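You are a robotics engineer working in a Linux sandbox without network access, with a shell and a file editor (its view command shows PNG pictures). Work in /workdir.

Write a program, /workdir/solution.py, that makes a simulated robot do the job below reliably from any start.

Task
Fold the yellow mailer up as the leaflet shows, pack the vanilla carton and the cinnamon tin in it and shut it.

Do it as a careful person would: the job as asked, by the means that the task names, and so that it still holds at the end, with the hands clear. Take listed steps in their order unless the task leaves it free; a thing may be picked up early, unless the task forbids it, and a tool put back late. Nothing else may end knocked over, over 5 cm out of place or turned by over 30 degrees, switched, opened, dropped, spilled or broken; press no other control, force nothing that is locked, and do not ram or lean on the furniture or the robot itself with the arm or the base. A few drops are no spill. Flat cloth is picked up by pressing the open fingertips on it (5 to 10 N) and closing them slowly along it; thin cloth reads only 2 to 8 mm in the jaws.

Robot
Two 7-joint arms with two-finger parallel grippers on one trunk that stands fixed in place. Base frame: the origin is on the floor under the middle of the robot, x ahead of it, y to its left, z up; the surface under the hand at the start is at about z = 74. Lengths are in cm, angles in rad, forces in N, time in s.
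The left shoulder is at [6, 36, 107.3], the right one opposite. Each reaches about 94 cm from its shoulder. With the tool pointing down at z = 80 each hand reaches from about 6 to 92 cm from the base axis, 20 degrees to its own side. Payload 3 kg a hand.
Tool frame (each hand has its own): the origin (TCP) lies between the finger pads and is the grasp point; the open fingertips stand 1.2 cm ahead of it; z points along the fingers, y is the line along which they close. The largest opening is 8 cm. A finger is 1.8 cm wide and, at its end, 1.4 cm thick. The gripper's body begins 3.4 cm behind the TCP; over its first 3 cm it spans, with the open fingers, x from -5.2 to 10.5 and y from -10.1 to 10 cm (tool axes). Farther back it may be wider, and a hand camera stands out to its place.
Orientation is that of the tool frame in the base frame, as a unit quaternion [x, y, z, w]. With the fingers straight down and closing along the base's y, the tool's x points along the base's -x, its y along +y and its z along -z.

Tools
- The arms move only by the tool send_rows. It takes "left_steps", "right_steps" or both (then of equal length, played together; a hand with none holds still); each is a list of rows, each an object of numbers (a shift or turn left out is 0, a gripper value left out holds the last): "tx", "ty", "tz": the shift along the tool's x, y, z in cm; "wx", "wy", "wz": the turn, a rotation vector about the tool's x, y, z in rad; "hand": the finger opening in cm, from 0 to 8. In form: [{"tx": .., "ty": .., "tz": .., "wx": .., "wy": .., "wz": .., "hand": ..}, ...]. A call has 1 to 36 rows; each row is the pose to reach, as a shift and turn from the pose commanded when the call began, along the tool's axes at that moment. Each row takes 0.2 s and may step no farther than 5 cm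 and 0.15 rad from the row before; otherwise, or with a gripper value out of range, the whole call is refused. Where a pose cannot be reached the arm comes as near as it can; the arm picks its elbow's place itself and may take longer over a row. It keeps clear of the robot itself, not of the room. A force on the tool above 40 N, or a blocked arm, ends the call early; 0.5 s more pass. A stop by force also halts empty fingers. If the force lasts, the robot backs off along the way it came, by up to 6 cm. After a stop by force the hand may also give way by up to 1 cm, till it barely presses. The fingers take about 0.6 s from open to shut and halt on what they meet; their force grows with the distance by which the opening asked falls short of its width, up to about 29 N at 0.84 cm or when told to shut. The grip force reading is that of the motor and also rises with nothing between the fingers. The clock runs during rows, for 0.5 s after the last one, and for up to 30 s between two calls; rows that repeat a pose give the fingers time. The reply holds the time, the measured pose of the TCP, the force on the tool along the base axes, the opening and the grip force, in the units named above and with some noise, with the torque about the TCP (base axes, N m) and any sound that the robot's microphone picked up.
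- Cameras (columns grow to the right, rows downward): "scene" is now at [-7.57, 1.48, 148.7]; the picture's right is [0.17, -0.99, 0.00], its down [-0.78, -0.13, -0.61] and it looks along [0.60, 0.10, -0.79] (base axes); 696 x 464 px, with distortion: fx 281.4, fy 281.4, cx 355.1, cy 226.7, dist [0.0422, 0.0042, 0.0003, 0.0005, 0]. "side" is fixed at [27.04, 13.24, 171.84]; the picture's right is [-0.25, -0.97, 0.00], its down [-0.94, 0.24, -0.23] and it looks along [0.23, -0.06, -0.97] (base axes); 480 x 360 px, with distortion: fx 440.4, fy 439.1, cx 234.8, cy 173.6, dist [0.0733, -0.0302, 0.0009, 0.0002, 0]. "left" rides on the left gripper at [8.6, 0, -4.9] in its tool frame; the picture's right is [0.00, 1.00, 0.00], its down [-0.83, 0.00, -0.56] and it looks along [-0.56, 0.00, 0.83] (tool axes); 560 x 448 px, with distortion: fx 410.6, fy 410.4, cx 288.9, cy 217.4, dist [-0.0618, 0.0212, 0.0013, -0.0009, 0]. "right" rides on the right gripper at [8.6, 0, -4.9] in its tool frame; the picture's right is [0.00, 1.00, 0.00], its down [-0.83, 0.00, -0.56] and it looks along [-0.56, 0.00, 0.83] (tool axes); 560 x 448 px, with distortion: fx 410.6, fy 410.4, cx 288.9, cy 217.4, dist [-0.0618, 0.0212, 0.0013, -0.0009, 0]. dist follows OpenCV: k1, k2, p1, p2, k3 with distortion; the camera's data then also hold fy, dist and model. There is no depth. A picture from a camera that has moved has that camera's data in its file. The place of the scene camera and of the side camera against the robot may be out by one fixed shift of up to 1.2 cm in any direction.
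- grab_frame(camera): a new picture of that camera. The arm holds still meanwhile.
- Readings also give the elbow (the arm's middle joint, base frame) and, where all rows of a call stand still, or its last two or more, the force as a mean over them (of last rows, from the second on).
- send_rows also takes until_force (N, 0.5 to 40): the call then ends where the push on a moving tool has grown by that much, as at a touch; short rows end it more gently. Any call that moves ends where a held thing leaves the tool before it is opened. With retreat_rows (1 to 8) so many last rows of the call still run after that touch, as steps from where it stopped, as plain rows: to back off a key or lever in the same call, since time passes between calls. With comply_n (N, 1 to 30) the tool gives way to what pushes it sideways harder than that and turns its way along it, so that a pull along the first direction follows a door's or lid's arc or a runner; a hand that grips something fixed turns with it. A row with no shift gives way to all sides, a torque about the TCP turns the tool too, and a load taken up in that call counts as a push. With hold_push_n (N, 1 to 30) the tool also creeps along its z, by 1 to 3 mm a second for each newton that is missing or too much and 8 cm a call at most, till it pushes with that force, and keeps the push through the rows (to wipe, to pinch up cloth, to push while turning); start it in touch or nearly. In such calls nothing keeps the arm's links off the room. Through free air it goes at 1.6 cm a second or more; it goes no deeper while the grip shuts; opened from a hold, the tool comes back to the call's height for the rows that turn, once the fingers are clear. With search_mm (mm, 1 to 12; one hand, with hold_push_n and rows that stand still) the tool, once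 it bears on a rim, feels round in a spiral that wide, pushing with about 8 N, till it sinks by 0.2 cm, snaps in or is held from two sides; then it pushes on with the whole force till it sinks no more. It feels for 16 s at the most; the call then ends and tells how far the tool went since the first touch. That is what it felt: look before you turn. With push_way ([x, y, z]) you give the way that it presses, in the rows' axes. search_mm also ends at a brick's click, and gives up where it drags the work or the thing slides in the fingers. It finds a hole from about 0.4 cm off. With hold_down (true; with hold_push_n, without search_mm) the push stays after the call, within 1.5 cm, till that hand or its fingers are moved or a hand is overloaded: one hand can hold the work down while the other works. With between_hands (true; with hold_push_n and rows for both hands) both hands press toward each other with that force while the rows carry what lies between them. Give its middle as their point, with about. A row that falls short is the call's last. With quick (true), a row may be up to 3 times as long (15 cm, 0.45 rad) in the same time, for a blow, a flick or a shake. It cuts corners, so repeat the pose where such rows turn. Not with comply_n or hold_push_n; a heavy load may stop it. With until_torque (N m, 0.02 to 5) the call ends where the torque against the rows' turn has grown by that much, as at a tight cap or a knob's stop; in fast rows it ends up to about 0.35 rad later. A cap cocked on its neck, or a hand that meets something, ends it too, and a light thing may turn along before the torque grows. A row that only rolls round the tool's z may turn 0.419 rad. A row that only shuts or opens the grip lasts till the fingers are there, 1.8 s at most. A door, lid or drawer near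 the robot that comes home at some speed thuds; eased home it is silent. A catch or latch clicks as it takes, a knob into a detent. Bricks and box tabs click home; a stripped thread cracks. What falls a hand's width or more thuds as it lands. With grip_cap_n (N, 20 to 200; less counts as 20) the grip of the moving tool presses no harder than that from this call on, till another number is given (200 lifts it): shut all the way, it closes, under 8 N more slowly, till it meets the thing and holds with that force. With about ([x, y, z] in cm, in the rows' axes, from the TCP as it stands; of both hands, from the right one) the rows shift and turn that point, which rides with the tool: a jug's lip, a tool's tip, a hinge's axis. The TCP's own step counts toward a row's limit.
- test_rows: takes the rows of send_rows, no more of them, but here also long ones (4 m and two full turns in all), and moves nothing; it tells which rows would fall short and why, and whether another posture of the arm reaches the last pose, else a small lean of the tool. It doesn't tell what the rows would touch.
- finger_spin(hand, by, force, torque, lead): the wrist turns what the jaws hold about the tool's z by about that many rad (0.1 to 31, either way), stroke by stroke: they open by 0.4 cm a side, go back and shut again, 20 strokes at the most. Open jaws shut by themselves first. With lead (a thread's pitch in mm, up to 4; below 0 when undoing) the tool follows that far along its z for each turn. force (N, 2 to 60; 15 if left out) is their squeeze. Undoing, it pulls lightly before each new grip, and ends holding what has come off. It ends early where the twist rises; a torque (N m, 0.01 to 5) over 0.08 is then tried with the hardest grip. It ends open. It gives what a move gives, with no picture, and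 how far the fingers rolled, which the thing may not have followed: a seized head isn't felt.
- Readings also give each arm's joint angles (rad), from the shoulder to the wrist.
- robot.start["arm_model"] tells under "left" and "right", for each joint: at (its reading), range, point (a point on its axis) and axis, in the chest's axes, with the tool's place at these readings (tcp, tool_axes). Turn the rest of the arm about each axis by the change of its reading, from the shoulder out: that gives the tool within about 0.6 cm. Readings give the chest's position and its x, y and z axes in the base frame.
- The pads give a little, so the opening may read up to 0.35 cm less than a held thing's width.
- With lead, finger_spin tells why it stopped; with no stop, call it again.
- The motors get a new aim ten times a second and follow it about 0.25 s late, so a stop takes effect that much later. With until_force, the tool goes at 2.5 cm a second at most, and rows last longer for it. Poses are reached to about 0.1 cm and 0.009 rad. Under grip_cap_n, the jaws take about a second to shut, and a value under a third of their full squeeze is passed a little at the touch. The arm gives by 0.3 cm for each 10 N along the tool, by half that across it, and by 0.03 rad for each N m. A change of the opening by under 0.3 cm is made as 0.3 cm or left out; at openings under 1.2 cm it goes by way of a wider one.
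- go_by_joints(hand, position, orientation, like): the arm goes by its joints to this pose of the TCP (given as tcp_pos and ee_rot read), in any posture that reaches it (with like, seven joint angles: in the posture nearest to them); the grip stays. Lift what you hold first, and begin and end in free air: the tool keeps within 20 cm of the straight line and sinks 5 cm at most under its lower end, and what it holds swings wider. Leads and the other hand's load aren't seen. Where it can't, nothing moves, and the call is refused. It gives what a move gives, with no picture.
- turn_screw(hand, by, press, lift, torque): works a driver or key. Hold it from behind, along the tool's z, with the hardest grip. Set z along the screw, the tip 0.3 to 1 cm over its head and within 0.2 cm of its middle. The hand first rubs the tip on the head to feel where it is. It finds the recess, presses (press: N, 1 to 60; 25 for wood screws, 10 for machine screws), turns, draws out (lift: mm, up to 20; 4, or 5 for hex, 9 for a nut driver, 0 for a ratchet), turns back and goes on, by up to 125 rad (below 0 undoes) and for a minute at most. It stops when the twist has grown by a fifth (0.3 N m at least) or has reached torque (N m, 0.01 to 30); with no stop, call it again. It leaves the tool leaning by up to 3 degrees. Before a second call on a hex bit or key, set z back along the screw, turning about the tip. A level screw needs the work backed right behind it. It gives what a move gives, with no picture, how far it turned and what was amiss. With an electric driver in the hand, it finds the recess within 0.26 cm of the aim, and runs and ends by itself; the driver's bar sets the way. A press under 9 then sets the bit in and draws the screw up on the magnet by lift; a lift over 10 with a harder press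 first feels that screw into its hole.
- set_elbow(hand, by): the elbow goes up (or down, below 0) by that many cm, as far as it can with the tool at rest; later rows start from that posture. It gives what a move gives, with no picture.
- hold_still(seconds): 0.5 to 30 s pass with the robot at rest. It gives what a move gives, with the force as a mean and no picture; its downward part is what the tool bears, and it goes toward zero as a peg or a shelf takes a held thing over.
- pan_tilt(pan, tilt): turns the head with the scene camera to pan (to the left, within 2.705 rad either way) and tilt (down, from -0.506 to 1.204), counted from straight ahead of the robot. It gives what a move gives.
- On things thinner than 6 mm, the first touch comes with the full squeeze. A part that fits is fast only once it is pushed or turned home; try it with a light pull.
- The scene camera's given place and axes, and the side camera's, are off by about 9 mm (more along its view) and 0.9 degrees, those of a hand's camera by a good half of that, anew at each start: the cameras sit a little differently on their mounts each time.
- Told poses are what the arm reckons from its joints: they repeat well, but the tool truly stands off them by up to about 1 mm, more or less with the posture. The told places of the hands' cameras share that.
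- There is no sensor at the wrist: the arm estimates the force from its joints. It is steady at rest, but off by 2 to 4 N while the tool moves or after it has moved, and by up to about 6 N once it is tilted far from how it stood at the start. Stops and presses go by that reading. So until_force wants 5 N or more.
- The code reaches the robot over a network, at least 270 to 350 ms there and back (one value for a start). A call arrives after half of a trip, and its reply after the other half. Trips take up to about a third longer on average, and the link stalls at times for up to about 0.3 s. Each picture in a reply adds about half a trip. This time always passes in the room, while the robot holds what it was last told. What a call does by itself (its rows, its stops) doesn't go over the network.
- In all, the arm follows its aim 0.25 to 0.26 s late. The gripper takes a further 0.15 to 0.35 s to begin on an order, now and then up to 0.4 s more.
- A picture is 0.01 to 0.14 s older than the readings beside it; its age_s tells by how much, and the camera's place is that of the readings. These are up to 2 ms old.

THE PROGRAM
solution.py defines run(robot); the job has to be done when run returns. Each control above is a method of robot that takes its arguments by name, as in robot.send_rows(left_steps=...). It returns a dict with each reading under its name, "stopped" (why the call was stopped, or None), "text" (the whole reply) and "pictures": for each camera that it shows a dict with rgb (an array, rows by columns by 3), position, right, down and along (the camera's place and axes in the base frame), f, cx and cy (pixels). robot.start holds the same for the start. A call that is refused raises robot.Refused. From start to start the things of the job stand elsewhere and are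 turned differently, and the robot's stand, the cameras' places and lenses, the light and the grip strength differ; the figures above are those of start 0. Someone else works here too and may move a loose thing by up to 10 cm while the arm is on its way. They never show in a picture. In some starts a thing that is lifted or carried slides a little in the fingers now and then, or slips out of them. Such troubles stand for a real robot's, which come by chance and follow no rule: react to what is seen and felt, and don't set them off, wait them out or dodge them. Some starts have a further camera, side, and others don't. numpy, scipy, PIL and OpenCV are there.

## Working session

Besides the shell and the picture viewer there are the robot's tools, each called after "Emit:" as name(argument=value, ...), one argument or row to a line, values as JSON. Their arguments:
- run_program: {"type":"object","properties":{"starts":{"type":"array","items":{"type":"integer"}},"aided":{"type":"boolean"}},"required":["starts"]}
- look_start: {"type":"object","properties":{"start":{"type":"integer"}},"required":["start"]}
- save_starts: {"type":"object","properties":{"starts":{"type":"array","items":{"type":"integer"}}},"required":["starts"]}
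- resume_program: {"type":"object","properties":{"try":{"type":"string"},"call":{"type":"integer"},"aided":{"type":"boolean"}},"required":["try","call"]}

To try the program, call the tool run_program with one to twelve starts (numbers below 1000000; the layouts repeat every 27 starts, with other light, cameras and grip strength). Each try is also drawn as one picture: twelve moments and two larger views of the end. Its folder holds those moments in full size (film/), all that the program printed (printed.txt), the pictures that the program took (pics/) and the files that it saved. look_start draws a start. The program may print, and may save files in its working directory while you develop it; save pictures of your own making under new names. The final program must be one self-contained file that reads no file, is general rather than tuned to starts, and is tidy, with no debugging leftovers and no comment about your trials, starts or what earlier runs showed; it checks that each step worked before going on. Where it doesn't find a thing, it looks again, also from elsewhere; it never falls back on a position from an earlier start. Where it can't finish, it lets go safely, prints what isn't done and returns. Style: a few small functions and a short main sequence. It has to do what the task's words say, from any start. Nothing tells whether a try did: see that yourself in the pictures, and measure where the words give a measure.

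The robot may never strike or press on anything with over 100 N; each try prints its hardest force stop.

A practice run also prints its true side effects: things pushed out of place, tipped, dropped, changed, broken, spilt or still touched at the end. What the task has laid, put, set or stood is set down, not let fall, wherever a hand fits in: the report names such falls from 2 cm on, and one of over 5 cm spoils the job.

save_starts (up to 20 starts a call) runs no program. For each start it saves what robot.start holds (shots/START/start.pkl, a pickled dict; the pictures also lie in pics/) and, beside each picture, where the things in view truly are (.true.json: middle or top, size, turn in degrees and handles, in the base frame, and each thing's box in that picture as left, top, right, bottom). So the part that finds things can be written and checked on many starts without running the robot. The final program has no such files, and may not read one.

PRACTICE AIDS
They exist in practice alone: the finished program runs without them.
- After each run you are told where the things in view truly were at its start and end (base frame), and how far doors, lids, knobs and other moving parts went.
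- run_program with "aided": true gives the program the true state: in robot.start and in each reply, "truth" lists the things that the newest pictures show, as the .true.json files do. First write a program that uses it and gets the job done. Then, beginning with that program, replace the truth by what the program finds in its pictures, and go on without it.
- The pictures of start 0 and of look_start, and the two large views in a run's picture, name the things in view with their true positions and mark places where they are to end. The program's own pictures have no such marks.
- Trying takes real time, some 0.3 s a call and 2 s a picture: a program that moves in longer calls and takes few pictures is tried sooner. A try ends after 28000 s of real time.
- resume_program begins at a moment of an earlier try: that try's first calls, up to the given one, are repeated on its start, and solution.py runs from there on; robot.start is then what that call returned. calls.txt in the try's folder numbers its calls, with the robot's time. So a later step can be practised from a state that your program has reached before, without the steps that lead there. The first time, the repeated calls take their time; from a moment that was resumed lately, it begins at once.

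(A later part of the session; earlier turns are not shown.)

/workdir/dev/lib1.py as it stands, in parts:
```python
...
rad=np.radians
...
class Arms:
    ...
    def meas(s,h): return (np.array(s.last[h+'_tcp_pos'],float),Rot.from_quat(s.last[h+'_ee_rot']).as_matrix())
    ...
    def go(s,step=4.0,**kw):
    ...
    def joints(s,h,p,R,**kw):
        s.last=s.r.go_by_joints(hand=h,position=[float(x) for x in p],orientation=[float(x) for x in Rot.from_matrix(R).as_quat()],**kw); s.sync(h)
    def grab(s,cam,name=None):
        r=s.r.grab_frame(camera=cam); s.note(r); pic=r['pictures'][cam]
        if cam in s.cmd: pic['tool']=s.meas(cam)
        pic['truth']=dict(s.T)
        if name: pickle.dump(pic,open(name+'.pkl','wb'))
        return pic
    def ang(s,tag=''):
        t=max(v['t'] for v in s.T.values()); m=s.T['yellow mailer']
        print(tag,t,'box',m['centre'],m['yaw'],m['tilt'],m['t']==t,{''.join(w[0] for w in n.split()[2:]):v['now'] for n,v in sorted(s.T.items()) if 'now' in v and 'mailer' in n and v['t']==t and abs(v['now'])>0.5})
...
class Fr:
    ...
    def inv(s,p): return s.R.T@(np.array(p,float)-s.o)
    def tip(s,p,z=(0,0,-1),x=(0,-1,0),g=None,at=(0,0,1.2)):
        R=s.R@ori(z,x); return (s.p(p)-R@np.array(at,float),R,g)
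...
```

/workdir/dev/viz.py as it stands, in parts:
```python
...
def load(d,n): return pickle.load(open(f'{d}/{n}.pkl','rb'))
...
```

View /workdir/runs/014_start22/film/03_23s.png

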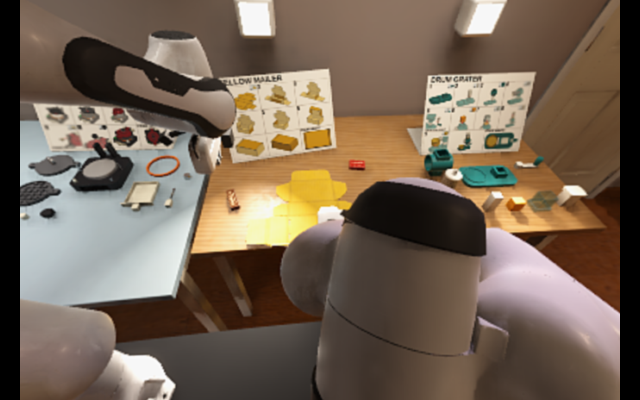

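```bash
cd /workdir
cp dev/lib1.py solution.py; cat >> solution.py <<'E'
def run(robot):
    A=Arms(robot); M=Fr(44.9,-6.1,rad(-90))
    def fw(tag): A.grab('side'); A.ang(tag); print('    ',M.inv(A.meas('right')[0]).round(2),A.F('right'),A.last['right_ft_torque'],A.last['right_gripper_width'])
    def P(th,a,r=3.3,d=0.0,g=None):
        a=rad(a); th=rad(th); dd=np.array([0,-np.cos(a),np.sin(a)])
        F=np.array([3,5.4,0.15])+(10.8-d)*np.array([0,-np.cos(th),np.sin(th)])
        return M.tip(F+dd*r,-dd,(1,0,0),g)
    fw('start')
    prev=(0,55)
    for th,a in ((0,70),(30,95),(60,110),(90,115),(120,120),(140,125),(155,130),(120,115),(88,100),(45,95),(0,90)):
        n=int(max(abs(th-prev[0]),abs(a-prev[1]))/5)
        way=[]
        for i in range(1,n+1):
            t=prev[0]+(th-prev[0])*i/n
            way.append(P(t,prev[1]+(a-prev[1])*i/n,d=0.15*np.sin(rad(t))**2))
        A.go(right=way); fw((th,a)); prev=(th,a)
E
```

```text
(no output)
```

Emit:
resume_program(
  try="014_start22",
  call=15,
  aided=true,
)

```text
start 22: the program ran to its end; ended at 54 s after 23 calls; force stops 0; side effects: gift mailer front is still touched; picture: runs/016_start22/film.png
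truly, at the start (base frame, cm): yellow mailer middle [51.7, -6.1, 74.1], turned -86.0 degrees; vanilla carton middle [58.1, 21.1, 74.8], turned 19.0 degrees; yellow mailer inside top [52.1, -6.1, 74.3], turned -86.0 degrees; cinnamon tin middle [72.9, -24.5, 74.8], turned -99.0 degrees; yellow mailer left inner wall middle [50.4, 12.2, 74.1], turned to 0.0 degrees (shut 90.0, open 0.0); yellow mailer left wall top middle [50.7, 9.0, 74.1], turned to 0.0 degrees (shut 90.0, open 0.0); yellow mailer right inner wall middle [52.9, -24.4, 74.1], turned to 0.0 degrees (shut 90.0, open 0.0); yellow mailer left back ear middle [59.1, 5.3, 74.1], turned to 0.0 degrees (shut 90.0, open 0.0); yellow mailer right wall top middle [52.7, -21.1, 74.1], turned to 0.0 degrees (shut 90.0, open 0.0); yellow mailer left outer wall middle [50.9, 5.7, 74.1], turned to -0.0 degrees (shut 90.0, open 0.0); yellow mailer right back ear middle [60.6, -16.4, 74.1], turned to 0.0 degrees (shut 90.0, open 0.0); yellow mailer right outer wall middle [52.4, -17.9, 74.1], turned to -0.0 degrees (shut 90.0, open 0.0); yellow mailer left lid wing middle [67.6, 4.9, 74.1], turned to 0.0 degrees (shut 90.0, open 0.0); yellow mailer right lid wing middle [68.9, -14.8, 74.1], turned to 0.0 degrees (shut 90.0, open 0.0); yellow mailer left front ear middle [42.7, 4.2, 74.1], turned to -0.0 degrees (shut 90.0, open 0.0); yellow mailer right front ear middle [44.2, -17.5, 74.1], turned to -0.0 degrees (shut 90.0, open 0.0)
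truly, at the end (base frame, cm): yellow mailer middle [44.9, -6.1, 74.3], turned -90.0 degrees; vanilla carton middle [58.1, 21.1, 74.8], turned 19.0 degrees; yellow mailer inside top [45.3, -6.1, 74.5], turned -90.0 degrees; cinnamon tin middle [72.9, -24.5, 74.8], turned -99.0 degrees; yellow mailer front wall middle [39.5, -6.1, 77.4], turned to 88.8 degrees (shut 90.0, open 0.0); yellow mailer right front ear middle [39.5, -17.0, 77.3], turned to 0.0 degrees (shut 90.0, open 0.0); yellow mailer right outer wall middle [44.9, -17.9, 74.4], turned to 0.1 degrees (shut 90.0, open 0.0); yellow mailer right wall top middle [44.9, -21.2, 74.4], turned to -0.0 degrees (shut 90.0, open 0.0); yellow mailer left front ear middle [39.5, 4.8, 77.2], turned to 0.0 degrees (shut 90.0, open 0.0); yellow mailer back wall middle [53.3, -6.1, 74.5], turned to 8.2 degrees (shut 90.0, open 0.0); yellow mailer right back ear middle [53.1, -17.0, 74.6], turned to 0.1 degrees (shut 90.0, open 0.0); yellow mailer left outer wall middle [44.9, 5.7, 74.3], turned to 0.4 degrees (shut 90.0, open 0.0); yellow mailer right inner wall middle [44.9, -24.4, 74.4], turned to 0.0 degrees (shut 90.0, open 0.0); yellow mailer left wall top middle [44.9, 9.0, 74.3], turned to -0.0 degrees (shut 90.0, open 0.0); yellow mailer left back ear middle [53.1, 4.8, 74.5], turned to 0.4 degrees (shut 90.0, open 0.0); yellow mailer lid middle [61.4, -6.1, 75.6], turned to 0.5 degrees (shut 90.0, open 0.0)
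truly, parts that move: yellow mailer left inner wall turns from 90 (shut) to 0 (open) degrees: 0 at the start, 0 to 0 on the way, 0 at the end; yellow mailer left wall top turns from 90 (shut) to 0 (open) degrees: 0 at the start, 0 to 0 on the way, -0 at the end; yellow mailer right inner wall turns from 90 (shut) to 0 (open) degrees: 0 at the start, 0 to 0 on the way, 0 at the end; yellow mailer left back ear turns from 90 (shut) to 0 (open) degrees: 0 at the start, 0 to 0.4 on the way, 0.4 at the end; yellow mailer right wall top turns from 90 (shut) to 0 (open) degrees: 0 at the start, 0 to 0 on the way, -0 at the end; yellow mailer left outer wall turns from 90 (shut) to 0 (open) degrees: -0 at the start, -0 to 0.4 on the way, 0.4 at the end; yellow mailer right back ear turns from 90 (shut) to 0 (open) degrees: 0 at the start, 0 to 0.1 on the way, 0.1 at the end; yellow mailer right outer wall turns from 90 (shut) to 0 (open) degrees: -0 at the start, -0 to 0.2 on the way, 0.1 at the end
start 24.4 box [44.6, -6.0, 74.5] -90.0 3 True {'bw': 3.2, 'fw': 50.2}
     [ 2.98 -8.17  4.11] [-0.7, 1.0, 2.2] [-0.09, -0.15, -0.07] 0.28
(0, 70) 26.4 box [44.9, -6.1, 74.3] -90.0 2 True {'bw': 1.9, 'fw': 67.1}
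     [ 3.01 -6.92  4.37] [-0.8, 0.2, 2.5] [-0.16, -0.22, -0.04] 0.28
(30, 95) 29.0 box [46.1, -6.1, 78.1] -90.0 19 True {'bw': 8.3, 'fw': 75.0}
     [ 3.   -3.56  9.97] [-0.4, 0.3, -0.9] [-0.01, -0.17, -0.09] 0.28
(60, 110) 31.8 box [50.0, -6.1, 81.2] -90.0 26 True {'bw': 8.2, 'fw': 83.2}
     [ 3.01  1.66 13.55] [-1.2, -0.3, -0.2] [-0.04, -0.36, -0.02] 0.28
(90, 115) 34.4 box [55.3, -6.1, 82.4] -90.0 29 True {'bw': 8.1, 'fw': 86.1}
     [ 3.    7.41 14.76] [-0.5, -0.7, -1.1] [-0.07, -0.18, -0.06] 0.28
(120, 120) 36.9 box [60.7, -6.1, 81.0] -90.0 27 True {'bw': 8.5, 'fw': 93.1, 'l': 7.8}
     [ 3.03 13.05 13.04] [-1.6, -0.5, -0.6] [-0.1, -0.19, 0.03] 0.28
(140, 125) 39.1 box [63.5, -6.0, 78.7] -89.0 27 True {'bw': 12.1, 'fw': 98.2, 'l': 11.7}
     [ 2.92 16.23 10.6 ] [-3.4, 0.8, 0.5] [0.04, -0.12, 0.39] 0.28
(155, 130) 41.1 box [64.4, -5.9, 76.6] -89.0 27 True {'bw': 26.1, 'fw': 106.7}
     [ 2.83 17.62  8.02] [-12.0, 0.5, 5.4] [0.03, 0.38, 0.34] 0.31
(120, 115) 44.1 box [60.5, -6.1, 80.8] -90.0 30 True {'bw': 15.3, 'fw': 85.2, 'l': 4.7}
     [ 3.06 12.7  13.33] [0.4, -0.3, -0.8] [0.09, -0.06, -0.03] 0.28
(88, 100) 46.8 box [54.7, -6.1, 82.3] -90.0 30 True {'bw': 13.1, 'fw': 69.9}
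     [ 3.01  5.88 15.17] [2.4, -0.9, -0.9] [0.16, 0.11, -0.18] 0.28
(45, 95) 49.8 box [47.7, -6.1, 79.8] -90.0 25 True {'bw': 13.1, 'fw': 70.6}
     [ 2.99 -1.78 12.18] [2.9, -1.8, 0.8] [0.28, 0.22, 0.02] 0.28
(0, 90) 53.0 box [44.9, -6.1, 74.3] -90.0 1 True {'bw': 8.2, 'fw': 88.8}
     [ 3.02 -5.39  4.59] [-0.6, -0.2, 2.8] [0.12, -0.24, 0.07] 0.28
```

```bash
cd /workdir
cp dev/lib1.py solution.py; cat >> solution.py <<'E'
def run(robot):
    A=Arms(robot); M=Fr(44.9,-6.1,rad(-90))
    def fw(tag): A.grab('side'); A.ang(tag); print('    ',M.inv(A.meas('right')[0]).round(2),A.F('right'),A.F('left'),A.last['right_gripper_width'])
    def P(th,a,r=3.3,d=0.0,g=None):
        a=rad(a); th=rad(th); dd=np.array([0,-np.cos(a),np.sin(a)])
        F=np.array([3,5.4,0.15])+(10.8-d)*np.array([0,-np.cos(th),np.sin(th)])
        return M.tip(F+dd*r,-dd,(1,0,0),g)
    L=lambda z,x=-11: M.tip((x,22,z),(0,0,-1),(-1,0,0),8)
    A.go(left=[L(15),L(1.5)]); A.go(left=[L(0.5)],step=0.5); A.go(left=[L(0.0)],step=0.1)
    fw('start')
    prev=(0,55)
    for th,a in ((30,75),(60,95),(90,105),(112,110),(140,125),(155,130),(120,115),(88,110),(45,100),(0,90)):
        n=int(max(abs(th-prev[0]),abs(a-prev[1]))/5)
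        way=[]
        for i in range(1,n+1):
            t=prev[0]+(th-prev[0])*i/n
            way.append(P(t,prev[1]+(a-prev[1])*i/n,d=0.1*np.sin(rad(t))**2))
        A.go(right=way); fw((th,a)); prev=(th,a)
        if th==112: A.go(left=[L(2),L(15,-30)])
    A.go(right=[P(0,b) for b in range(90,54,-5)]); fw('55')
    A.go(right=[P(0,55,g=4)]*4); fw('open')
E
```

```text
(no output)
```

Emit:
resume_program(
  try="014_start22",
  call=15,
  aided=true,
)

```text
start 22: the program ran to its end; ended at 62 s after 29 calls; force stops 4, the hardest at 73 N; side effects: gift mailer front is still touched; picture: runs/017_start22/film.png
truly, at the start (base frame, cm): yellow mailer middle [51.7, -6.1, 74.1], turned -86.0 degrees; vanilla carton middle [58.1, 21.1, 74.8], turned 19.0 degrees; yellow mailer inside top [52.1, -6.1, 74.3], turned -86.0 degrees; cinnamon tin middle [72.9, -24.5, 74.8], turned -99.0 degrees; yellow mailer left inner wall middle [50.4, 12.2, 74.1], turned to 0.0 degrees (shut 90.0, open 0.0); yellow mailer left wall top middle [50.7, 9.0, 74.1], turned to 0.0 degrees (shut 90.0, open 0.0); yellow mailer right inner wall middle [52.9, -24.4, 74.1], turned to 0.0 degrees (shut 90.0, open 0.0); yellow mailer left back ear middle [59.1, 5.3, 74.1], turned to 0.0 degrees (shut 90.0, open 0.0); yellow mailer right wall top middle [52.7, -21.1, 74.1], turned to 0.0 degrees (shut 90.0, open 0.0); yellow mailer left outer wall middle [50.9, 5.7, 74.1], turned to -0.0 degrees (shut 90.0, open 0.0); yellow mailer right back ear middle [60.6, -16.4, 74.1], turned to 0.0 degrees (shut 90.0, open 0.0); yellow mailer right outer wall middle [52.4, -17.9, 74.1], turned to -0.0 degrees (shut 90.0, open 0.0); yellow mailer left lid wing middle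 [67.6, 4.9, 74.1], turned to 0.0 degrees (shut 90.0, open 0.0); yellow mailer right lid wing middle [68.9, -14.8, 74.1], turned to 0.0 degrees (shut 90.0, open 0.0); yellow mailer left front ear middle [42.7, 4.2, 74.1], turned to -0.0 degrees (shut 90.0, open 0.0); yellow mailer right front ear middle [44.2, -17.5, 74.1], turned to -0.0 degrees (shut 90.0, open 0.0)
truly, at the end (base frame, cm): yellow mailer middle [44.2, -6.2, 79.6], turned -90.0 degrees; vanilla carton middle [58.1, 21.1, 74.8], turned 19.0 degrees; yellow mailer inside top [44.3, -6.2, 79.2], turned -90.0 degrees; cinnamon tin middle [72.9, -24.5, 74.8], turned -99.0 degrees; yellow mailer front wall middle [44.0, -6.2, 87.9], turned to 6.4 degrees (shut 90.0, open 0.0); yellow mailer right front ear middle [44.0, -17.0, 87.8], turned to 0.0 degrees (shut 90.0, open 0.0); yellow mailer right outer wall middle [44.1, -18.0, 79.5], turned to -0.5 degrees (shut 90.0, open 0.0); yellow mailer left front ear middle [44.1, 4.7, 87.8], turned to 0.0 degrees (shut 90.0, open 0.0); yellow mailer back wall middle [47.4, -6.2, 74.2], turned to 86.7 degrees (shut 90.0, open 0.0); yellow mailer right wall top middle [44.1, -21.3, 79.5], turned to -0.0 degrees (shut 90.0, open 0.0); yellow mailer right back ear middle [47.3, -17.1, 74.2], turned to 0.5 degrees (shut 90.0, open 0.0); yellow mailer left outer wall middle [44.2, 5.6, 79.6], turned to -0.0 degrees (shut 90.0, open 0.0); yellow mailer right inner wall middle [44.0, -24.5, 79.5], turned to 0.0 degrees (shut 90.0, open 0.0); yellow mailer lid middle [55.6, -6.2, 74.7], turned to 6.6 degrees (shut 90.0, open 0.0); yellow mailer right lid wing middle [55.6, -16.1, 74.8], turned to 0.2 degrees (shut 90.0, open 0.0); yellow mailer left back ear middle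 [47.3, 4.7, 74.2], turned to 0.2 degrees (shut 90.0, open 0.0)
truly, parts that move: yellow mailer left inner wall turns from 90 (shut) to 0 (open) degrees: 0 at the start, 0 to 0 on the way, 0 at the end; yellow mailer left wall top turns from 90 (shut) to 0 (open) degrees: 0 at the start, 0 to 0 on the way, -0 at the end; yellow mailer right inner wall turns from 90 (shut) to 0 (open) degrees: 0 at the start, 0 to 0 on the way, 0 at the end; yellow mailer left back ear turns from 90 (shut) to 0 (open) degrees: 0 at the start, -0.4 to 0.2 on the way, 0.2 at the end; yellow mailer right wall top turns from 90 (shut) to 0 (open) degrees: 0 at the start, 0 to 0 on the way, -0 at the end; yellow mailer left outer wall turns from 90 (shut) to 0 (open) degrees: -0 at the start, -1.7 to 0.1 on the way, -0 at the end; yellow mailer right back ear turns from 90 (shut) to 0 (open) degrees: 0 at the start, -4.6 to 0.5 on the way, 0.5 at the end; yellow mailer right outer wall turns from 90 (shut) to 0 (open) degrees: -0 at the start, -1.7 to 0.2 on the way, -0.5 at the end
6.2 box [47.8, -6.1, 79.2] -89.0 57 True {'bw': 51.4, 'fw': 39.2, 'l': 5.5}
     [ 3.09  0.43 13.88] [-4.0, -2.7, 2.0] [1.7, 1.2, 4.6] 0.28
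(90, 105) 38.9 box [50.5, -6.1, 79.7] -89.0 87 True {'bw': 85.4, 'fw': 19.4, 'l': 1.6}
     [ 3.    6.49 15.11] [-3.4, -0.1, 2.7] [2.4, 1.4, 3.5] 0.28
(112, 110) 41.1 box [52.5, -6.1, 79.3] -89.0 109 True {'bw': 108.7, 'fw': 2.3, 'l': 0.6}
     [ 2.99 11.03 14.28] [-2.2, 1.6, 1.9] [1.9, 1.0, 3.1] 0.28
(140, 125) 45.8 box [54.8, -6.1, 77.9] -90.0 138 True {'bw': 136.8, 'fw': -11.0, 'low': -1.2, 'l': 0.7, 'row': -1.4}
     [ 3.01 16.33 10.89] [0.5, -1.2, 7.0] [0.6, 0.3, 1.3] 0.28
(155, 130) 47.8 box [55.2, -6.1, 78.0] -90.0 165 True {'bw': 140.3, 'fw': -32.0, 'low': -1.5, 'l': 24.3, 'rbe': -4.6, 'row': -1.6}
     [ 3.04 18.28  8.51] [3.9, -0.6, 12.0] [0.1, 0.0, 0.5] 0.31
(120, 115) 50.8 box [52.9, -6.1, 79.2] -90.0 123 True {'bw': 118.5, 'fw': -7.8, 'low': -0.9, 'l': 8.3, 'rbe': -0.7, 'row': -0.9}
     [ 2.97 12.77 13.45] [0.9, -0.5, -1.2] [0.1, -0.2, 0.8] 0.28
(88, 110) 53.4 box [48.5, -6.1, 79.9] -90.0 107 True {'bw': 101.2, 'fw': 3.5, 'low': -0.9, 'l': 8.1, 'row': -0.9}
     [ 3.02  6.58 14.95] [1.1, 0.2, -1.1] [0.1, -0.2, 0.3] 0.28
  ! 56.1 ['stopped in row 7 (right hand): the force on the tool passed its limit at 44 N (the readings are from after the stop); the commanded pose is now the measured one']
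(45, 100) 56.1 box [45.3, -6.1, 79.5] -90.0 88 True {'bw': 88.2, 'fw': 15.1, 'low': -0.7, 'l': 7.8, 'row': -0.8}
     [ 2.98  1.16 14.94] [1.2, -0.6, 3.9] [-0.3, -0.5, 0.5] 0.28
  ! 58.0 ['stopped in row 2 (right hand): the force on the tool passed its limit at 62 N (the readings are from after the stop); the commanded pose is now the measured one']
(0, 90) 58.0 box [44.3, -6.1, 80.4] -90.0 93 True {'bw': 84.3, 'fw': 9.0, 'l': 8.5}
     [ 2.89 -0.12 14.61] [-0.3, -0.3, 1.9] [-1.1, -0.2, 1.4] 0.28
  ! 59.9 ['stopped in row 3 (right hand): the force on the tool passed its limit at 49 N (the readings are from after the stop); the commanded pose is now the measured one']
55 59.9 box [43.8, -6.1, 79.5] -90.0 92 True {'bw': 92.5, 'fw': 6.5, 'l': 6.9}
     [ 2.98 -0.5  13.46] [-1.2, 0.3, 2.8] [0.1, 1.1, 0.5] 0.28
  ! 61.7 ['stopped in row 2 (right hand): the force on the tool passed its limit at 73 N (the readings are from after the stop); the commanded pose is now the measured one']
open 61.7 box [44.3, -6.2, 79.5] -90.0 87 True {'bw': 87.1, 'fw': 0.8, 'l': 6.6}
     [ 2.91 -0.88 13.37] [0.5, 0.3, 7.1] [0.4, 0.4, -0.9] 1.57
```

```bash
cd /workdir
python3 - <<'E'
import json,glob,numpy as np,collections
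acc=collections.defaultdict(list)
for s in range(27):
    T={}
    for f in glob.glob(f'shots/{s}/pics/*.true.json'):
        d=json.load(open(f)); d=d if isinstance(d,list) else d['things']
        for t in d: T[t['name']]=t
    m=T.get('yellow mailer')
    if not m: continue
    P=[t for n,t in T.items() if 'mailer' in n and 'pivot' in t]
    a=np.radians(m['yaw']); c=np.array(m['centre'])
    R=np.array([[np.cos(a),np.sin(a),0],[-np.sin(a),np.cos(a),0],[0,0,1]])
    for t in P:
        n=t['name'].replace('yellow mailer ','')
        p=R@(np.array(t['pivot'])-c); q=R@(np.array(t['centre'])-c)
        for sd in ('left ','right '):
            if n.startswith(sd):
                n=n[len(sd):]
                if sd=='left ': p[0]*=-1;q[0]*=-1
        acc[n].append(np.r_[p,q])
for n,v in acc.items(): print(n,len(v),np.mean(v,0).round(3),(np.std(v,0)/np.sqrt(len(v))).round(2))
E
cd /workdir; python3 -c "
import os
for b in ('egl','osmesa'):
    r=os.system(f'MUJOCO_GL={b} python3 -c \"import mujoco;m=mujoco.MjModel.from_xml_string(\'<mujoco/>\');r=mujoco.Renderer(m);print(\'ok\')\" 2>&1 | tail -1')
"
```

```text
inner wall 33 [ 1.5413e+01 -3.0000e-03  0.0000e+00  1.8324e+01 -9.0000e-03  0.0000e+00] [0.01 0.01 0.   0.01 0.02 0.  ]
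front ear 34 [ 8.491 -8.432  0.    10.857 -8.225  0.   ] [0.01 0.01 0.   0.01 0.01 0.  ]
wall top 32 [ 1.4734e+01 -5.0000e-03  0.0000e+00  1.5089e+01 -3.0000e-03  0.0000e+00] [0.01 0.01 0.   0.01 0.02 0.  ]
outer wall 36 [8.8330e+00 1.0000e-03 0.0000e+00 1.1799e+01 2.0000e-03 0.0000e+00] [0.01 0.01 0.   0.01 0.01 0.  ]
back ear 38 [ 8.496  8.427  0.    10.869  8.207  0.   ] [0.01 0.01 0.   0.01 0.01 0.  ]
lid wing 35 [ 7.692 16.383  0.     9.86  16.602  0.   ] [0.01 0.01 0.   0.01 0.01 0.  ]
front wall 15 [-2.000e-03 -5.387e+00  0.000e+00  7.000e-03 -8.303e+00  0.000e+00] [0.01 0.01 0.   0.02 0.01 0.  ]
tuck flap 14 [-4.0000e-03  2.1772e+01  0.0000e+00 -1.3000e-02  2.4376e+01  0.0000e+00] [0.02 0.01 0.   0.02 0.01 0.  ]
lid 15 [-2.1000e-02  1.1312e+01  0.0000e+00 -1.0000e-03  1.6571e+01  0.0000e+00] [0.02 0.01 0.   0.02 0.01 0.  ]
back wall 10 [-0.029  5.397  0.    -0.04   8.358  0.   ] [0.02 0.02 0.   0.02 0.01 0.  ]
AttributeError: 'NoneType' object has no attribute 'eglQueryString'
AttributeError: 'NoneType' object has no attribute 'glGetError'
```

```bash
cd /workdir; cat > dev/sim.py <<'E'
"""My own rough model of the mailer and two floating hands, for designing motions."""
import numpy as np, mujoco, cv2, pickle, sys
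from scipy.spatial import ConvexHull
from scipy.spatial.transform import Rotation as Rot
sys.path.insert(0,'/workdir/dev'); import kin
T=0.14
def mir(P,sx,sy=1): return [(x*sx,y*sy) for x,y in P]
def rectp(x0,x1,y0,y1): return [(x0,y0),(x1,y0),(x1,y1),(x0,y1)]
EAR=[(8.5,5.72),(13.2,5.72),(13.5,6.0),(13.5,9.8),(11,11.1),(8.5,11.15)]
WING=[(7.7,11.5),(8.6,11.7),(10,12.5),(11.5,14),(12.4,15.3),(12.8,16.5),(12.8,19.3),(7.7,21.25)]
TUCK=[(-7.3,21.78),(7.3,21.78),(7.3,25),(6.7,26.4),(5.3,27),(-5.3,27),(-6.7,26.4),(-7.3,25)]
PAN={'floor':(None,None,None,rectp(-8.82,8.82,-5.39,5.39),0),
 'front wall':('floor',(0,-5.4),(-1,0,0),rectp(-8.48,8.48,-11.3,-5.41),17),
 'back wall':('floor',(0,5.4),(1,0,0),rectp(-8.48,8.48,5.41,11.3),17),
 'lid':('back wall',(0,11.31),(1,0,0),rectp(-7.68,7.68,11.32,21.76),15.4),
 'tuck flap':('lid',(0,21.77),(1,0,0),TUCK,14.6)}
for n,s in (('left',-1),('right',1)):
    ax=(0,-s,0)
    PAN[n+' front ear']=('front wall',(8.49*s,0),ax,mir(EAR,s,-1),5.4)
    PAN[n+' back ear']=('back wall',(8.49*s,0),ax,mir(EAR,s),5.4)
    PAN[n+' lid wing']=('lid',(7.69*s,0),ax,mir(WING,s),9.8)
    PAN[n+' outer wall']=('floor',(8.83*s,0),ax,mir(rectp(8.84,14.72,-5.55,5.55),s),11)
    PAN[n+' wall top']=(n+' outer wall',(14.734*s,0),ax,mir(rectp(14.74,15.4,-5.15,5.15),s),10.3)
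    PAN[n+' inner wall']=(n+' wall top',(15.413*s,0),ax,mir([(15.42,-5.1),(21.15,-4.9),(21.15,4.9),(15.42,5.1)],s),10.2)
def box(x0,x1,y0,y1,z0,z1): return [(x,y,z) for x in (x0,x1) for y in (y0,y1) for z in (z0,z1)]
def ring(r,z0,z1,cx=0): return [(cx+r*np.cos(a),r*np.sin(a),z) for a in np.arange(12)*np.pi/6 for z in (z0,z1)]
HAND={'body':box(-1.5,1.5,-9.3,9.3,-3.6,-3.7)+box(-2.8,2.8,-10.2,10.2,-6,-11),'bb':box(-5.2,-2.8,-1.8,1.8,-4.8,-8.8),
 'cam':[(x,y,z) for x,z in ((7.3,-6.2),(9.3,-4.7),(10.9,-7),(9,-8.5)) for y in (-1.8,1.8)],
 'arm':[(x,y,z) for x,z in ((3,-8.4),(3,-9.4),(8.3,-7.5),(8,-6.6)) for y in (-.6,.6)],'wrist':ring(4.5,-11.5,-24)}
FING={'pad':box(-.9,.9,0,1.4,-.6,1.2),'sl':box(-1,1,.05,1.4,-.6,-.61)+box(-1.05,1.05,1.2,2.65,-2.6,-3.7)}
def fmt(v): return ' '.join('%g'%x for x in np.ravel(v))
class Sim:
    class Refused(Exception): pass
    def __init__(s,x=44.9,y=-6.1,yaw=-90,edge=38.5,mu=0.6,K=0.0118,items=(),rev=45):
        s.rev=np.radians(rev); s.meshes={}
        def geom(n,V,extra):
            s.meshes[n]=np.array(V,float)/100; return f'<geom name="{n}" type="mesh" mesh="{n}" {extra}/>'
        def body(n):
            par,piv,ax,P,L=PAN[n]; V=[(a,b,z) for a,b in P for z in (-T,T)]
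            j='<freejoint name="free"/>' if par is None else f'<joint name="{n}" pos="{piv[0]/100} {piv[1]/100} 0" axis="{fmt(ax)}" stiffness="{K*L}" damping="{K*L*0.02}" armature="2e-5" range="-30 178"/>'
            pos='' if par else f'pos="{x/100} {y/100} {(74+T)/100}" euler="0 0 {yaw}"'
            return f'<body name="{n}" {pos}>{j}'+geom(n,V,f'density="160" friction="{mu}"')+''.join(body(c) for c in PAN if PAN[c][0]==n)+'</body>'
        w=body('floor')+geom('table',box(edge,edge+60,-70,45,70,74),f'friction="{mu}"'); act=eq=''
        for n,(a,b,c),p,yw,m in items:
            w+=f'<body name="{n}" pos="{p[0]/100} {p[1]/100} {(74+c/2)/100}" euler="0 0 {yw}"><freejoint/>'+geom(n,box(-a/2,a/2,-b/2,b/2,-c/2,c/2),f'mass="{m}" friction="{mu}"')+'</body>'
        for h,hy in (('left',.35),('right',-.35)):
            w+=f'<body name="{h}m" mocap="true" pos="0.55 {hy} 1.05" quat="0 0 1 0"><site name="{h}m"/></body><body name="{h}" pos="0.55 {hy} 1.05" quat="0 0 1 0" gravcomp="1"><freejoint/><site name="{h}"/><inertial pos="0 0 0" mass="1" diaginertia=".01 .01 .01"/>'
            w+=''.join(geom(h+':'+n,V,'friction=".5"') for n,V in HAND.items())
            for f,sg in (('p',1),('n',-1)):
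                w+=f'<body name="{h}{f}" gravcomp="1"><joint name="{h}{f}" type="slide" axis="0 {sg} 0" range="-.002 .041" damping="60"/><inertial pos="0 0 0" mass=".1" diaginertia="1e-4 1e-4 1e-4"/>'
                w+=''.join(geom(h+':'+n+f,np.array(V)*[1,sg,1],f'friction="{1.0 if n=="pad" else .5}" condim="4"') for n,V in FING.items())+'</body>'
                act+=f'<position name="{h}{f}" joint="{h}{f}" kp="7000" forcerange="-29 29"/>'
            w+='</body>'; eq+=f'<joint joint1="{h}p" joint2="{h}n" solref=".003 1"/>'
            for i,(k,d) in enumerate(((6600,160),(6600,160),(3300,115),(33,1.1),(33,1.1),(33,1.1))):
                act+=f'<position name="{h}{i}" site="{h}" refsite="{h}m" gear="{fmt(np.eye(6)[i])}" kp="{k}" kv="{d}"/>'
        assets=''.join(f'<mesh name="{n}" vertex="{fmt(V)}" inertia="convex"/>' for n,V in s.meshes.items())
        ex=''.join(f'<exclude body1="floor" body2="{n} inner wall"/><exclude body1="{n} outer wall" body2="{n} inner wall"/><exclude body1="{n}p" body2="{n}n"/>' for n in ('left','right'))
        s.m=mujoco.MjModel.from_xml_string(f'<mujoco><option timestep=".001" integrator="implicitfast" cone="elliptic" impratio="5"/><default><geom solref=".003 1" solimp=".98 .995 .0005"/></default><asset>{assets}</asset><worldbody>{w}</worldbody><contact>{ex}</contact><equality>{eq}</equality><actuator>{act}</actuator></mujoco>')
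        s.d=mujoco.MjData(s.m); s.H=[n for n in PAN if n!='floor']; s.ix=np.array([s.m.joint(n).qposadr[0] for n in s.H])
        s.g={'left':8.,'right':8.}; s.gt=dict(s.g); s.items=[i[0] for i in items]; s.hits={}; s.frames=[]; s.locked=set(); s.q={h:None for h in s.g}; s.film=0; s.check=True; s.margin={}
        s.faces={}
        for n,V in s.meshes.items():
            hl=ConvexHull(V); F={}
            for e,sx in zip(hl.equations,hl.simplices): F.setdefault(tuple(e.round(4)),set()).update(sx)
            s.faces[n]=[]
            for e,ids in F.items():
                P=V[list(ids)]; nn=np.array(e[:3]); c=P.mean(0); u=P[0]-c; v=np.cross(nn,u)
                s.faces[n].append((P[np.argsort(np.arctan2((P-c)@v,(P-c)@u))],nn))
        for h in s.g:
            for f in 'pn': s.d.joint(h+f).qpos=0.04
        s.run(0.1); s.start=s.reply()
    def set(s,**kw):
        for k,v in kw.items():
            for i,n in enumerate(s.H):
                if ''.join(w[0] for w in n.split())==k: s.d.qpos[s.ix[i]]=s.m.qpos_spring[s.ix[i]]=np.radians(v)
        s.run(0.5); s.start=s.reply()
    def save(s,f): pickle.dump((s.d.qpos.copy(),s.m.qpos_spring.copy(),s.d.mocap_pos.copy(),s.d.mocap_quat.copy(),s.g,s.gt,s.locked,s.q),open(f,'wb'))
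    def load(s,f):
        s.d.qpos[:],s.m.qpos_spring[:],s.d.mocap_pos[:],s.d.mocap_quat[:],s.g,s.gt,s.locked,s.q=pickle.load(open(f,'rb')); s.d.qvel[:]=0; s.run(0.1); s.start=s.reply()
    def mid(s,h): return s.m.body(h+'m').mocapid[0]
    def aim(s,h): i=s.mid(h); return s.d.mocap_pos[i]*100,Rot.from_quat(np.roll(s.d.mocap_quat[i],-1)).as_matrix()
    def setaim(s,h,p,R): i=s.mid(h); s.d.mocap_pos[i]=p/100; s.d.mocap_quat[i]=np.roll(Rot.from_matrix(R).as_quat(),1)
    def force(s,h):
        F=np.zeros(3); f=np.zeros(6)
        for i in range(s.d.ncon):
            c=s.d.contact[i]; a,b=s.m.geom(c.geom1).name,s.m.geom(c.geom2).name
            if a.startswith(h+':')==b.startswith(h+':'): continue
            mujoco.mj_contactForce(s.m,s.d,i,f); F+=(c.frame.reshape(3,3).T@f[:3])*(1 if b.startswith(h+':') else -1)
            k=(a,b) if a.startswith(h+':') else (b,a); s.hits[k]=max(s.hits.get(k,0),f[0])
        return F
    def tick(s):
        for h in s.g:
            s.g[h]+=np.clip(s.gt[h]-s.g[h],-.13,.13)
            for f in 'pn': s.d.actuator(h+f).ctrl=s.g[h]/200 if s.g[h]>0.01 else -0.004
        q=s.d.qpos[s.ix]; r=s.m.qpos_spring[s.ix]
        r=np.minimum(np.maximum(r,0.6*(q-0.175)),np.maximum(q+np.minimum(s.rev,0.175+np.abs(r)*0.667),0.6*(q+0.175)))
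        for n in ('left','right'):
            i=[s.H.index(n+k) for k in (' outer wall',' wall top',' inner wall')]; a=np.cumsum(q[i])
            x=8.83+5.9*np.cos(a[0])+.68*np.cos(a[1])+5.8*np.cos(a[2]); z=5.9*np.sin(a[0])+.68*np.sin(a[1])+5.8*np.sin(a[2])
            if 7.95<x<9 and z<.6 and a[2]>4: s.locked.add(n)
            if n in s.locked: r[i]=np.pi/2; s.m.jnt_stiffness[[s.m.joint(s.H[k]).id for k in i]]=2
        s.m.qpos_spring[s.ix]=r
        mujoco.mj_step(s.m,s.d,10)
    def run(s,t):
        for _ in range(int(t*100)): s.tick()
    def reach(s,h,p,R,fresh=False):
        if not s.check: return
        q,e,mg=kin.ik(h,p,R,s.q[h],pull=0.05,it=45)
        if e>0.01 or fresh:
            c=[kin.ik(h,p,R,kin.HOME+np.r_[0,0,0,0,a,0,b],pull=0.05,it=90) for a in (0,1.3,-1.3) for b in (0,-2,1.3)]+[(q,e,mg)]
            q2,e2,m2=min(c,key=lambda v:(v[1]>0.003,-v[2]))
            if not fresh: s.margin[h+(' UNREACH' if e2>0.01 else ' FLIP')]=p.round(1).tolist()
            q,e,mg=q2,e2,m2
        s.q[h]=q; s.margin[h]=min(s.margin.get(h,9),round(float(mg),2))
    def send_rows(s,left_steps=None,right_steps=None,until_force=None,**kw):
        W={h:r for h,r in (('left',left_steps),('right',right_steps)) if r}; st={h:s.aim(h) for h in W}; stop=None; F0={h:s.force(h) for h in W}
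        for i in range(len(next(iter(W.values())))):
            seg={}
            for h,rows in W.items():
                r=rows[i]; p0,R0=st[h]; a,A=s.aim(h)
                p=p0+R0@[r.get(k,0) for k in ('tx','ty','tz')]; R=R0@Rot.from_rotvec([r.get(k,0) for k in ('wx','wy','wz')]).as_matrix()
                seg[h]=(a,p-a,A,Rot.from_matrix(A.T@R).as_rotvec()); s.reach(h,p,R)
                assert np.linalg.norm(p-a)<5.01 and np.linalg.norm(seg[h][3])<0.42
                if 'hand' in r: s.gt[h]=r['hand']
            for k in range(1,21):
                for h,(a,dp,A,v) in seg.items(): s.setaim(h,a+dp*k/20,A@Rot.from_rotvec(v*k/20).as_matrix())
                s.tick()
                if k%5==0:
                    for h in s.g:
                        F=s.force(h)
                        if np.linalg.norm(F)>45 or (until_force and h in W and np.linalg.norm(F-F0[h])>until_force): stop='force %s %.0f row %d'%(h,np.linalg.norm(F),i)
                if stop: break
            if stop:
                for h in W: s.setaim(h,s.d.body(h).xpos*100,s.d.body(h).xmat.reshape(3,3))
                break
            if s.film and i%s.film==s.film-1: s.snap()
        s.run(0.5); return s.reply(stop)
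    def go_by_joints(s,hand,position,orientation,**kw):
        p=np.array(position); R=Rot.from_quat(orientation).as_matrix(); s.setaim(hand,p,R); s.reach(hand,p,R,True)
        a=s.m.jnt_qposadr[s.m.body(hand).jntadr[0]]; s.d.qpos[a:a+7]=np.r_[p/100,np.roll(orientation,1)]; s.run(0.2); return s.reply()
    def hold_still(s,seconds): s.run(min(1,seconds)); return s.reply()
    def grab_frame(s,camera): return dict(truth=s.truth(),pictures={camera:{}})
    def truth(s):
        b=s.d.body('floor'); R=b.xmat.reshape(3,3)
        t=[dict(name='yellow mailer',centre=(b.xpos*100).round(2).tolist(),yaw=round(float(np.degrees(np.arctan2(R[1,0],R[0,0]))),1),tilt=round(float(np.degrees(np.arccos(min(1,R[2,2]))))))]
        for n in s.items:
            b=s.d.body(n); R=b.xmat.reshape(3,3); t.append(dict(name=n,centre=(b.xpos*100).round(2).tolist(),yaw=round(float(np.degrees(np.arctan2(R[1,0],R[0,0]))),1)))
        return t+[dict(name='yellow mailer '+n,now=round(float(np.degrees(s.d.qpos[i])),1)) for n,i in zip(s.H,s.ix)]
    def reply(s,stop=None):
        r=dict(t=round(s.d.time,1),stopped=stop,text='stopped '+stop if stop else 't:',truth=s.truth())
        for h in s.g:
            b=s.d.body(h); r[h+'_tcp_pos']=(b.xpos*100).tolist(); r[h+'_ee_rot']=np.roll(b.xquat,-1).tolist()
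            r[h+'_contact_force']=s.force(h).round(1).tolist(); r[h+'_gripper_width']=round(float(s.d.joint(h+'p').qpos[0]+s.d.joint(h+'n').qpos[0])*100,2)
        return r
    def report(s):
        print('      hits',{a[0]+a[a.index(':'):]+'>'+(b if ':' in b else ''.join(w[0] for w in b.split())):round(float(v)) for (a,b),v in s.hits.items()},s.margin); s.hits={}; s.margin={}
    views=((30,25),)
    def render(s,az,el,size=(380,320),scale=7.5,at=(0,2,7)):
        b=s.d.body('floor'); R=b.xmat.reshape(3,3); yaw=np.arctan2(R[1,0],R[0,0]); Z=Rot.from_rotvec([0,0,yaw]).as_matrix()
        c=np.r_[b.xpos[:2]*100,74]+Z@at; az=np.radians(az); el=np.radians(el)
        to=Z@[np.sin(az)*np.cos(el),-np.cos(az)*np.cos(el),np.sin(el)]; rt=Z@[np.cos(az),np.sin(az),0]; up=np.cross(to,rt); C=np.stack([rt,-up,to])
        W,H=size; im=np.full((H,W,3),255,np.uint8); zb=np.full((H,W),-1e9); U,V=np.meshgrid(np.arange(W),np.arange(H))
        for n,F in s.faces.items():
            b=s.d.body(s.m.geom(n).bodyid[0]); R=C@b.xmat.reshape(3,3); o=C@(b.xpos*100-c)
            col=np.array((40,200,250) if n in PAN else (200,215,230) if n=='table' else (250,170,140) if n.startswith('left:') else (150,230,150) if n.startswith('right:') else (60,60,220))
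            for P,nn in F:
                nn=R@nn
                if nn[2]<0.01: continue
                Q=(P*100@R.T+o)*scale+[W/2,H/2,0]; mk=np.zeros((H,W),np.uint8); pts=np.round(Q[:,:2]*16).astype(np.int32)
                cv2.fillConvexPoly(mk,pts,1,shift=4); cv2.polylines(mk,[pts],True,2,shift=4); k=mk>0
                z=np.clip(Q[0,2]-(nn[0]*(U[k]-Q[0,0])+nn[1]*(V[k]-Q[0,1]))/nn[2],Q[:,2].min(),Q[:,2].max()); ok=z>zb[k]
                ii=(V[k][ok],U[k][ok]); zb[ii]=z[ok]; im[ii]=np.where((mk[ii]==2)[:,None],col*0.3,col*(0.6+0.4*abs(nn@[.3,-.6,.74])))
        return im
    def snap(s,tag=''):
        for v in s.views:
            im=s.render(*v); cv2.putText(im,'%s %.1f'%(tag,s.d.time),(3,14),0,0.45,(0,0,0),1); s.frames.append(im)
    def sheet(s,f='/workdir/v/s.png',cols=4):
        F=s.frames+[s.frames[0]*0+255]*(-len(s.frames)%cols); cv2.imwrite(f,np.vstack([np.hstack(F[i:i+cols]) for i in range(0,len(F),cols)])); s.frames=[]
E
cat > dev/t1.py <<'E'
import sys,time; sys.path.insert(0,'/workdir/dev')
from sim import *; from lib1 import *
t0=time.time()
S=Sim(mu=float(sys.argv[1])); S.set(fw=55); S.m.qpos_spring[S.ix[S.H.index('front wall')]]=rad(55); S.views=((80,15),)
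A=Arms(S); M=Fr(44.9,-6.1,rad(-90))
def fw(tag): A.grab('side'); A.ang(tag); print('    ',A.F('right'),A.F('left'),A.last['right_gripper_width']); S.snap(str(tag))
def P(th,a,r=3.3,d=0.0,g=None):
    a=rad(a); th=rad(th); dd=np.array([0,-np.cos(a),np.sin(a)])
    F=np.array([3,5.4,0.15])+(10.8-d)*np.array([0,-np.cos(th),np.sin(th)])
    return M.tip(F+dd*r,-dd,(1,0,0),g)
A.joints('right',*P(0,55,8)[:2]); A.go(right=[P(0,55,8,g=2)]*3+[P(0,55)]+[P(0,55,g=0)]*4); S.m.qpos_spring[S.ix[S.H.index('front wall')]]=rad(27)
L=lambda z,x=-11: M.tip((x,22,z),(0,0,-1),(-1,0,0),8)
A.joints('left',*L(2)[:2]);A.go(left=[L(0.5)],step=0.5); A.go(left=[L(0.0)],step=0.1)
prev=(0,55)
for th,a in ((30,75),(60,95),(90,105),(112,110),(140,125),(155,130),(120,115),(88,110)):
    n=int(max(abs(th-prev[0]),abs(a-prev[1]))/5); way=[]
    for i in range(1,n+1):
        t=prev[0]+(th-prev[0])*i/n; way.append(P(t,prev[1]+(a-prev[1])*i/n,d=0.1*np.sin(rad(t))**2))
    A.go(right=way); fw((th,a)); prev=(th,a)
    if th==112: A.go(left=[L(2),L(15,-30)])
S.report(); S.sheet(); print(time.time()-t0)
E
python3 dev/t1.py 0.6; head -12 runs/017_start22/printed.txt
```

```text
(30, 75) 7.6 box [45.53, -6.09, 77.08] -89.8 30 True {'bw': 28.4, 'fw': 44.7, 'low': -1.3, 'l': 1.8, 'row': -1.3}
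     [0.1, 0.6, 0.2] [0.5, 0.8, 4.0] 0.25
(60, 95) 9.3 box [47.58, -6.1, 79.14] -89.7 60 True {'bw': 57.7, 'fw': 34.7, 'low': -0.7, 'l': 2.7, 'row': -0.7}
     [-1.6, 0.7, 1.3] [0.4, -0.6, 13.3] 0.25
(90, 105) 11.0 box [50.46, -6.1, 80.44] -89.6 90 True {'bw': 81.8, 'fw': 14.8, 'l': 8.6}
     [-1.6, 1.6, 1.7] [0.6, -0.4, 10.5] 0.26
(112, 110) 12.3 box [52.74, -6.08, 80.77] -89.6 113 True {'bw': 96.9, 'fw': -3.1, 'low': 0.6, 'l': 16.1, 'row': 0.6}
     [2.1, 4.7, 1.1] [0.5, -2.1, 3.6] 0.17
  off right 1.26
(140, 125) 15.7 box [58.13, -6.08, 79.1] -90.0 115 True {'bw': 114.1, 'fw': 11.0, 'l': 1.2}
     [15.8, -0.3, 40.6] [0.0, 0.0, 0.0] 0.26
  ! 16.2 ['stopped force right 46 row 0']
(155, 130) 16.2 box [58.21, -6.08, 79.13] -90.0 115 True {'bw': 114.3, 'fw': 11.1, 'low': 0.6, 'l': 1.0, 'row': 0.6}
     [-0.8, -0.4, 2.9] [0.0, 0.0, 0.0] 0.27
  ! 16.9 ['stopped force right 51 row 0']
(120, 115) 16.9 box [58.77, -6.08, 78.86] -90.0 121 True {'bw': 120.5, 'fw': 5.7, 'low': 0.7, 'l': 1.1, 'row': 0.6}
     [0.5, -0.9, 2.3] [0.0, 0.0, 0.0] 0.25
(88, 110) 18.8 box [51.31, -6.08, 81.42] -90.0 83 True {'bw': 71.1, 'fw': 26.3, 'l': 8.8, 'tf': 2.5}
     [0.1, 0.0, -0.3] [0.0, 0.0, 0.0] 0.26
      hits {'r:padp>fw': 31, 'r:padn>fw': 21, 'l:padn>llw': 11, 'r:sln>fw': 15, 'r:slp>fw': 0, 'r:body>fw': 15} {'right': 0.33, 'left': 0.85}
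4.835517168045044
start 30.8 box [44.6, -6.0, 74.5] -90.0 3 True {'bw': 3.2, 'fw': 50.7}
     [ 2.98 -8.17  4.1 ] [-0.4, 0.6, 2.4] [-1.3, 1.3, 4.4] 0.28
(30, 75) 33.6 box [45.5, -6.1, 77.6] -89.0 24 True {'bw': 13.0, 'fw': 51.3, 'l': 11.4}
     [ 3.1  -5.29  9.86] [-6.1, -2.7, 0.5] [2.4, 1.3, 4.2] 0.28
(60, 95) 36.2 box [47.8, -6.1, 79.2] -89.0 57 True {'bw': 51.4, 'fw': 39.2, 'l': 5.5}
     [ 3.09  0.43 13.88] [-4.0, -2.7, 2.0] [1.7, 1.2, 4.6] 0.28
(90, 105) 38.9 box [50.5, -6.1, 79.7] -89.0 87 True {'bw': 85.4, 'fw': 19.4, 'l': 1.6}
     [ 3.    6.49 15.11] [-3.4, -0.1, 2.7] [2.4, 1.4, 3.5] 0.28
(112, 110) 41.1 box [52.5, -6.1, 79.3] -89.0 109 True {'bw': 108.7, 'fw': 2.3, 'l': 0.6}
     [ 2.99 11.03 14.28] [-2.2, 1.6, 1.9] [1.9, 1.0, 3.1] 0.28
(140, 125) 45.8 box [54.8, -6.1, 77.9] -90.0 138 True {'bw': 136.8, 'fw': -11.0, 'low': -1.2, 'l': 0.7, 'row': -1.4}
     [ 3.01 16.33 10.89] [0.5, -1.2, 7.0] [0.6, 0.3, 1.3] 0.28
```

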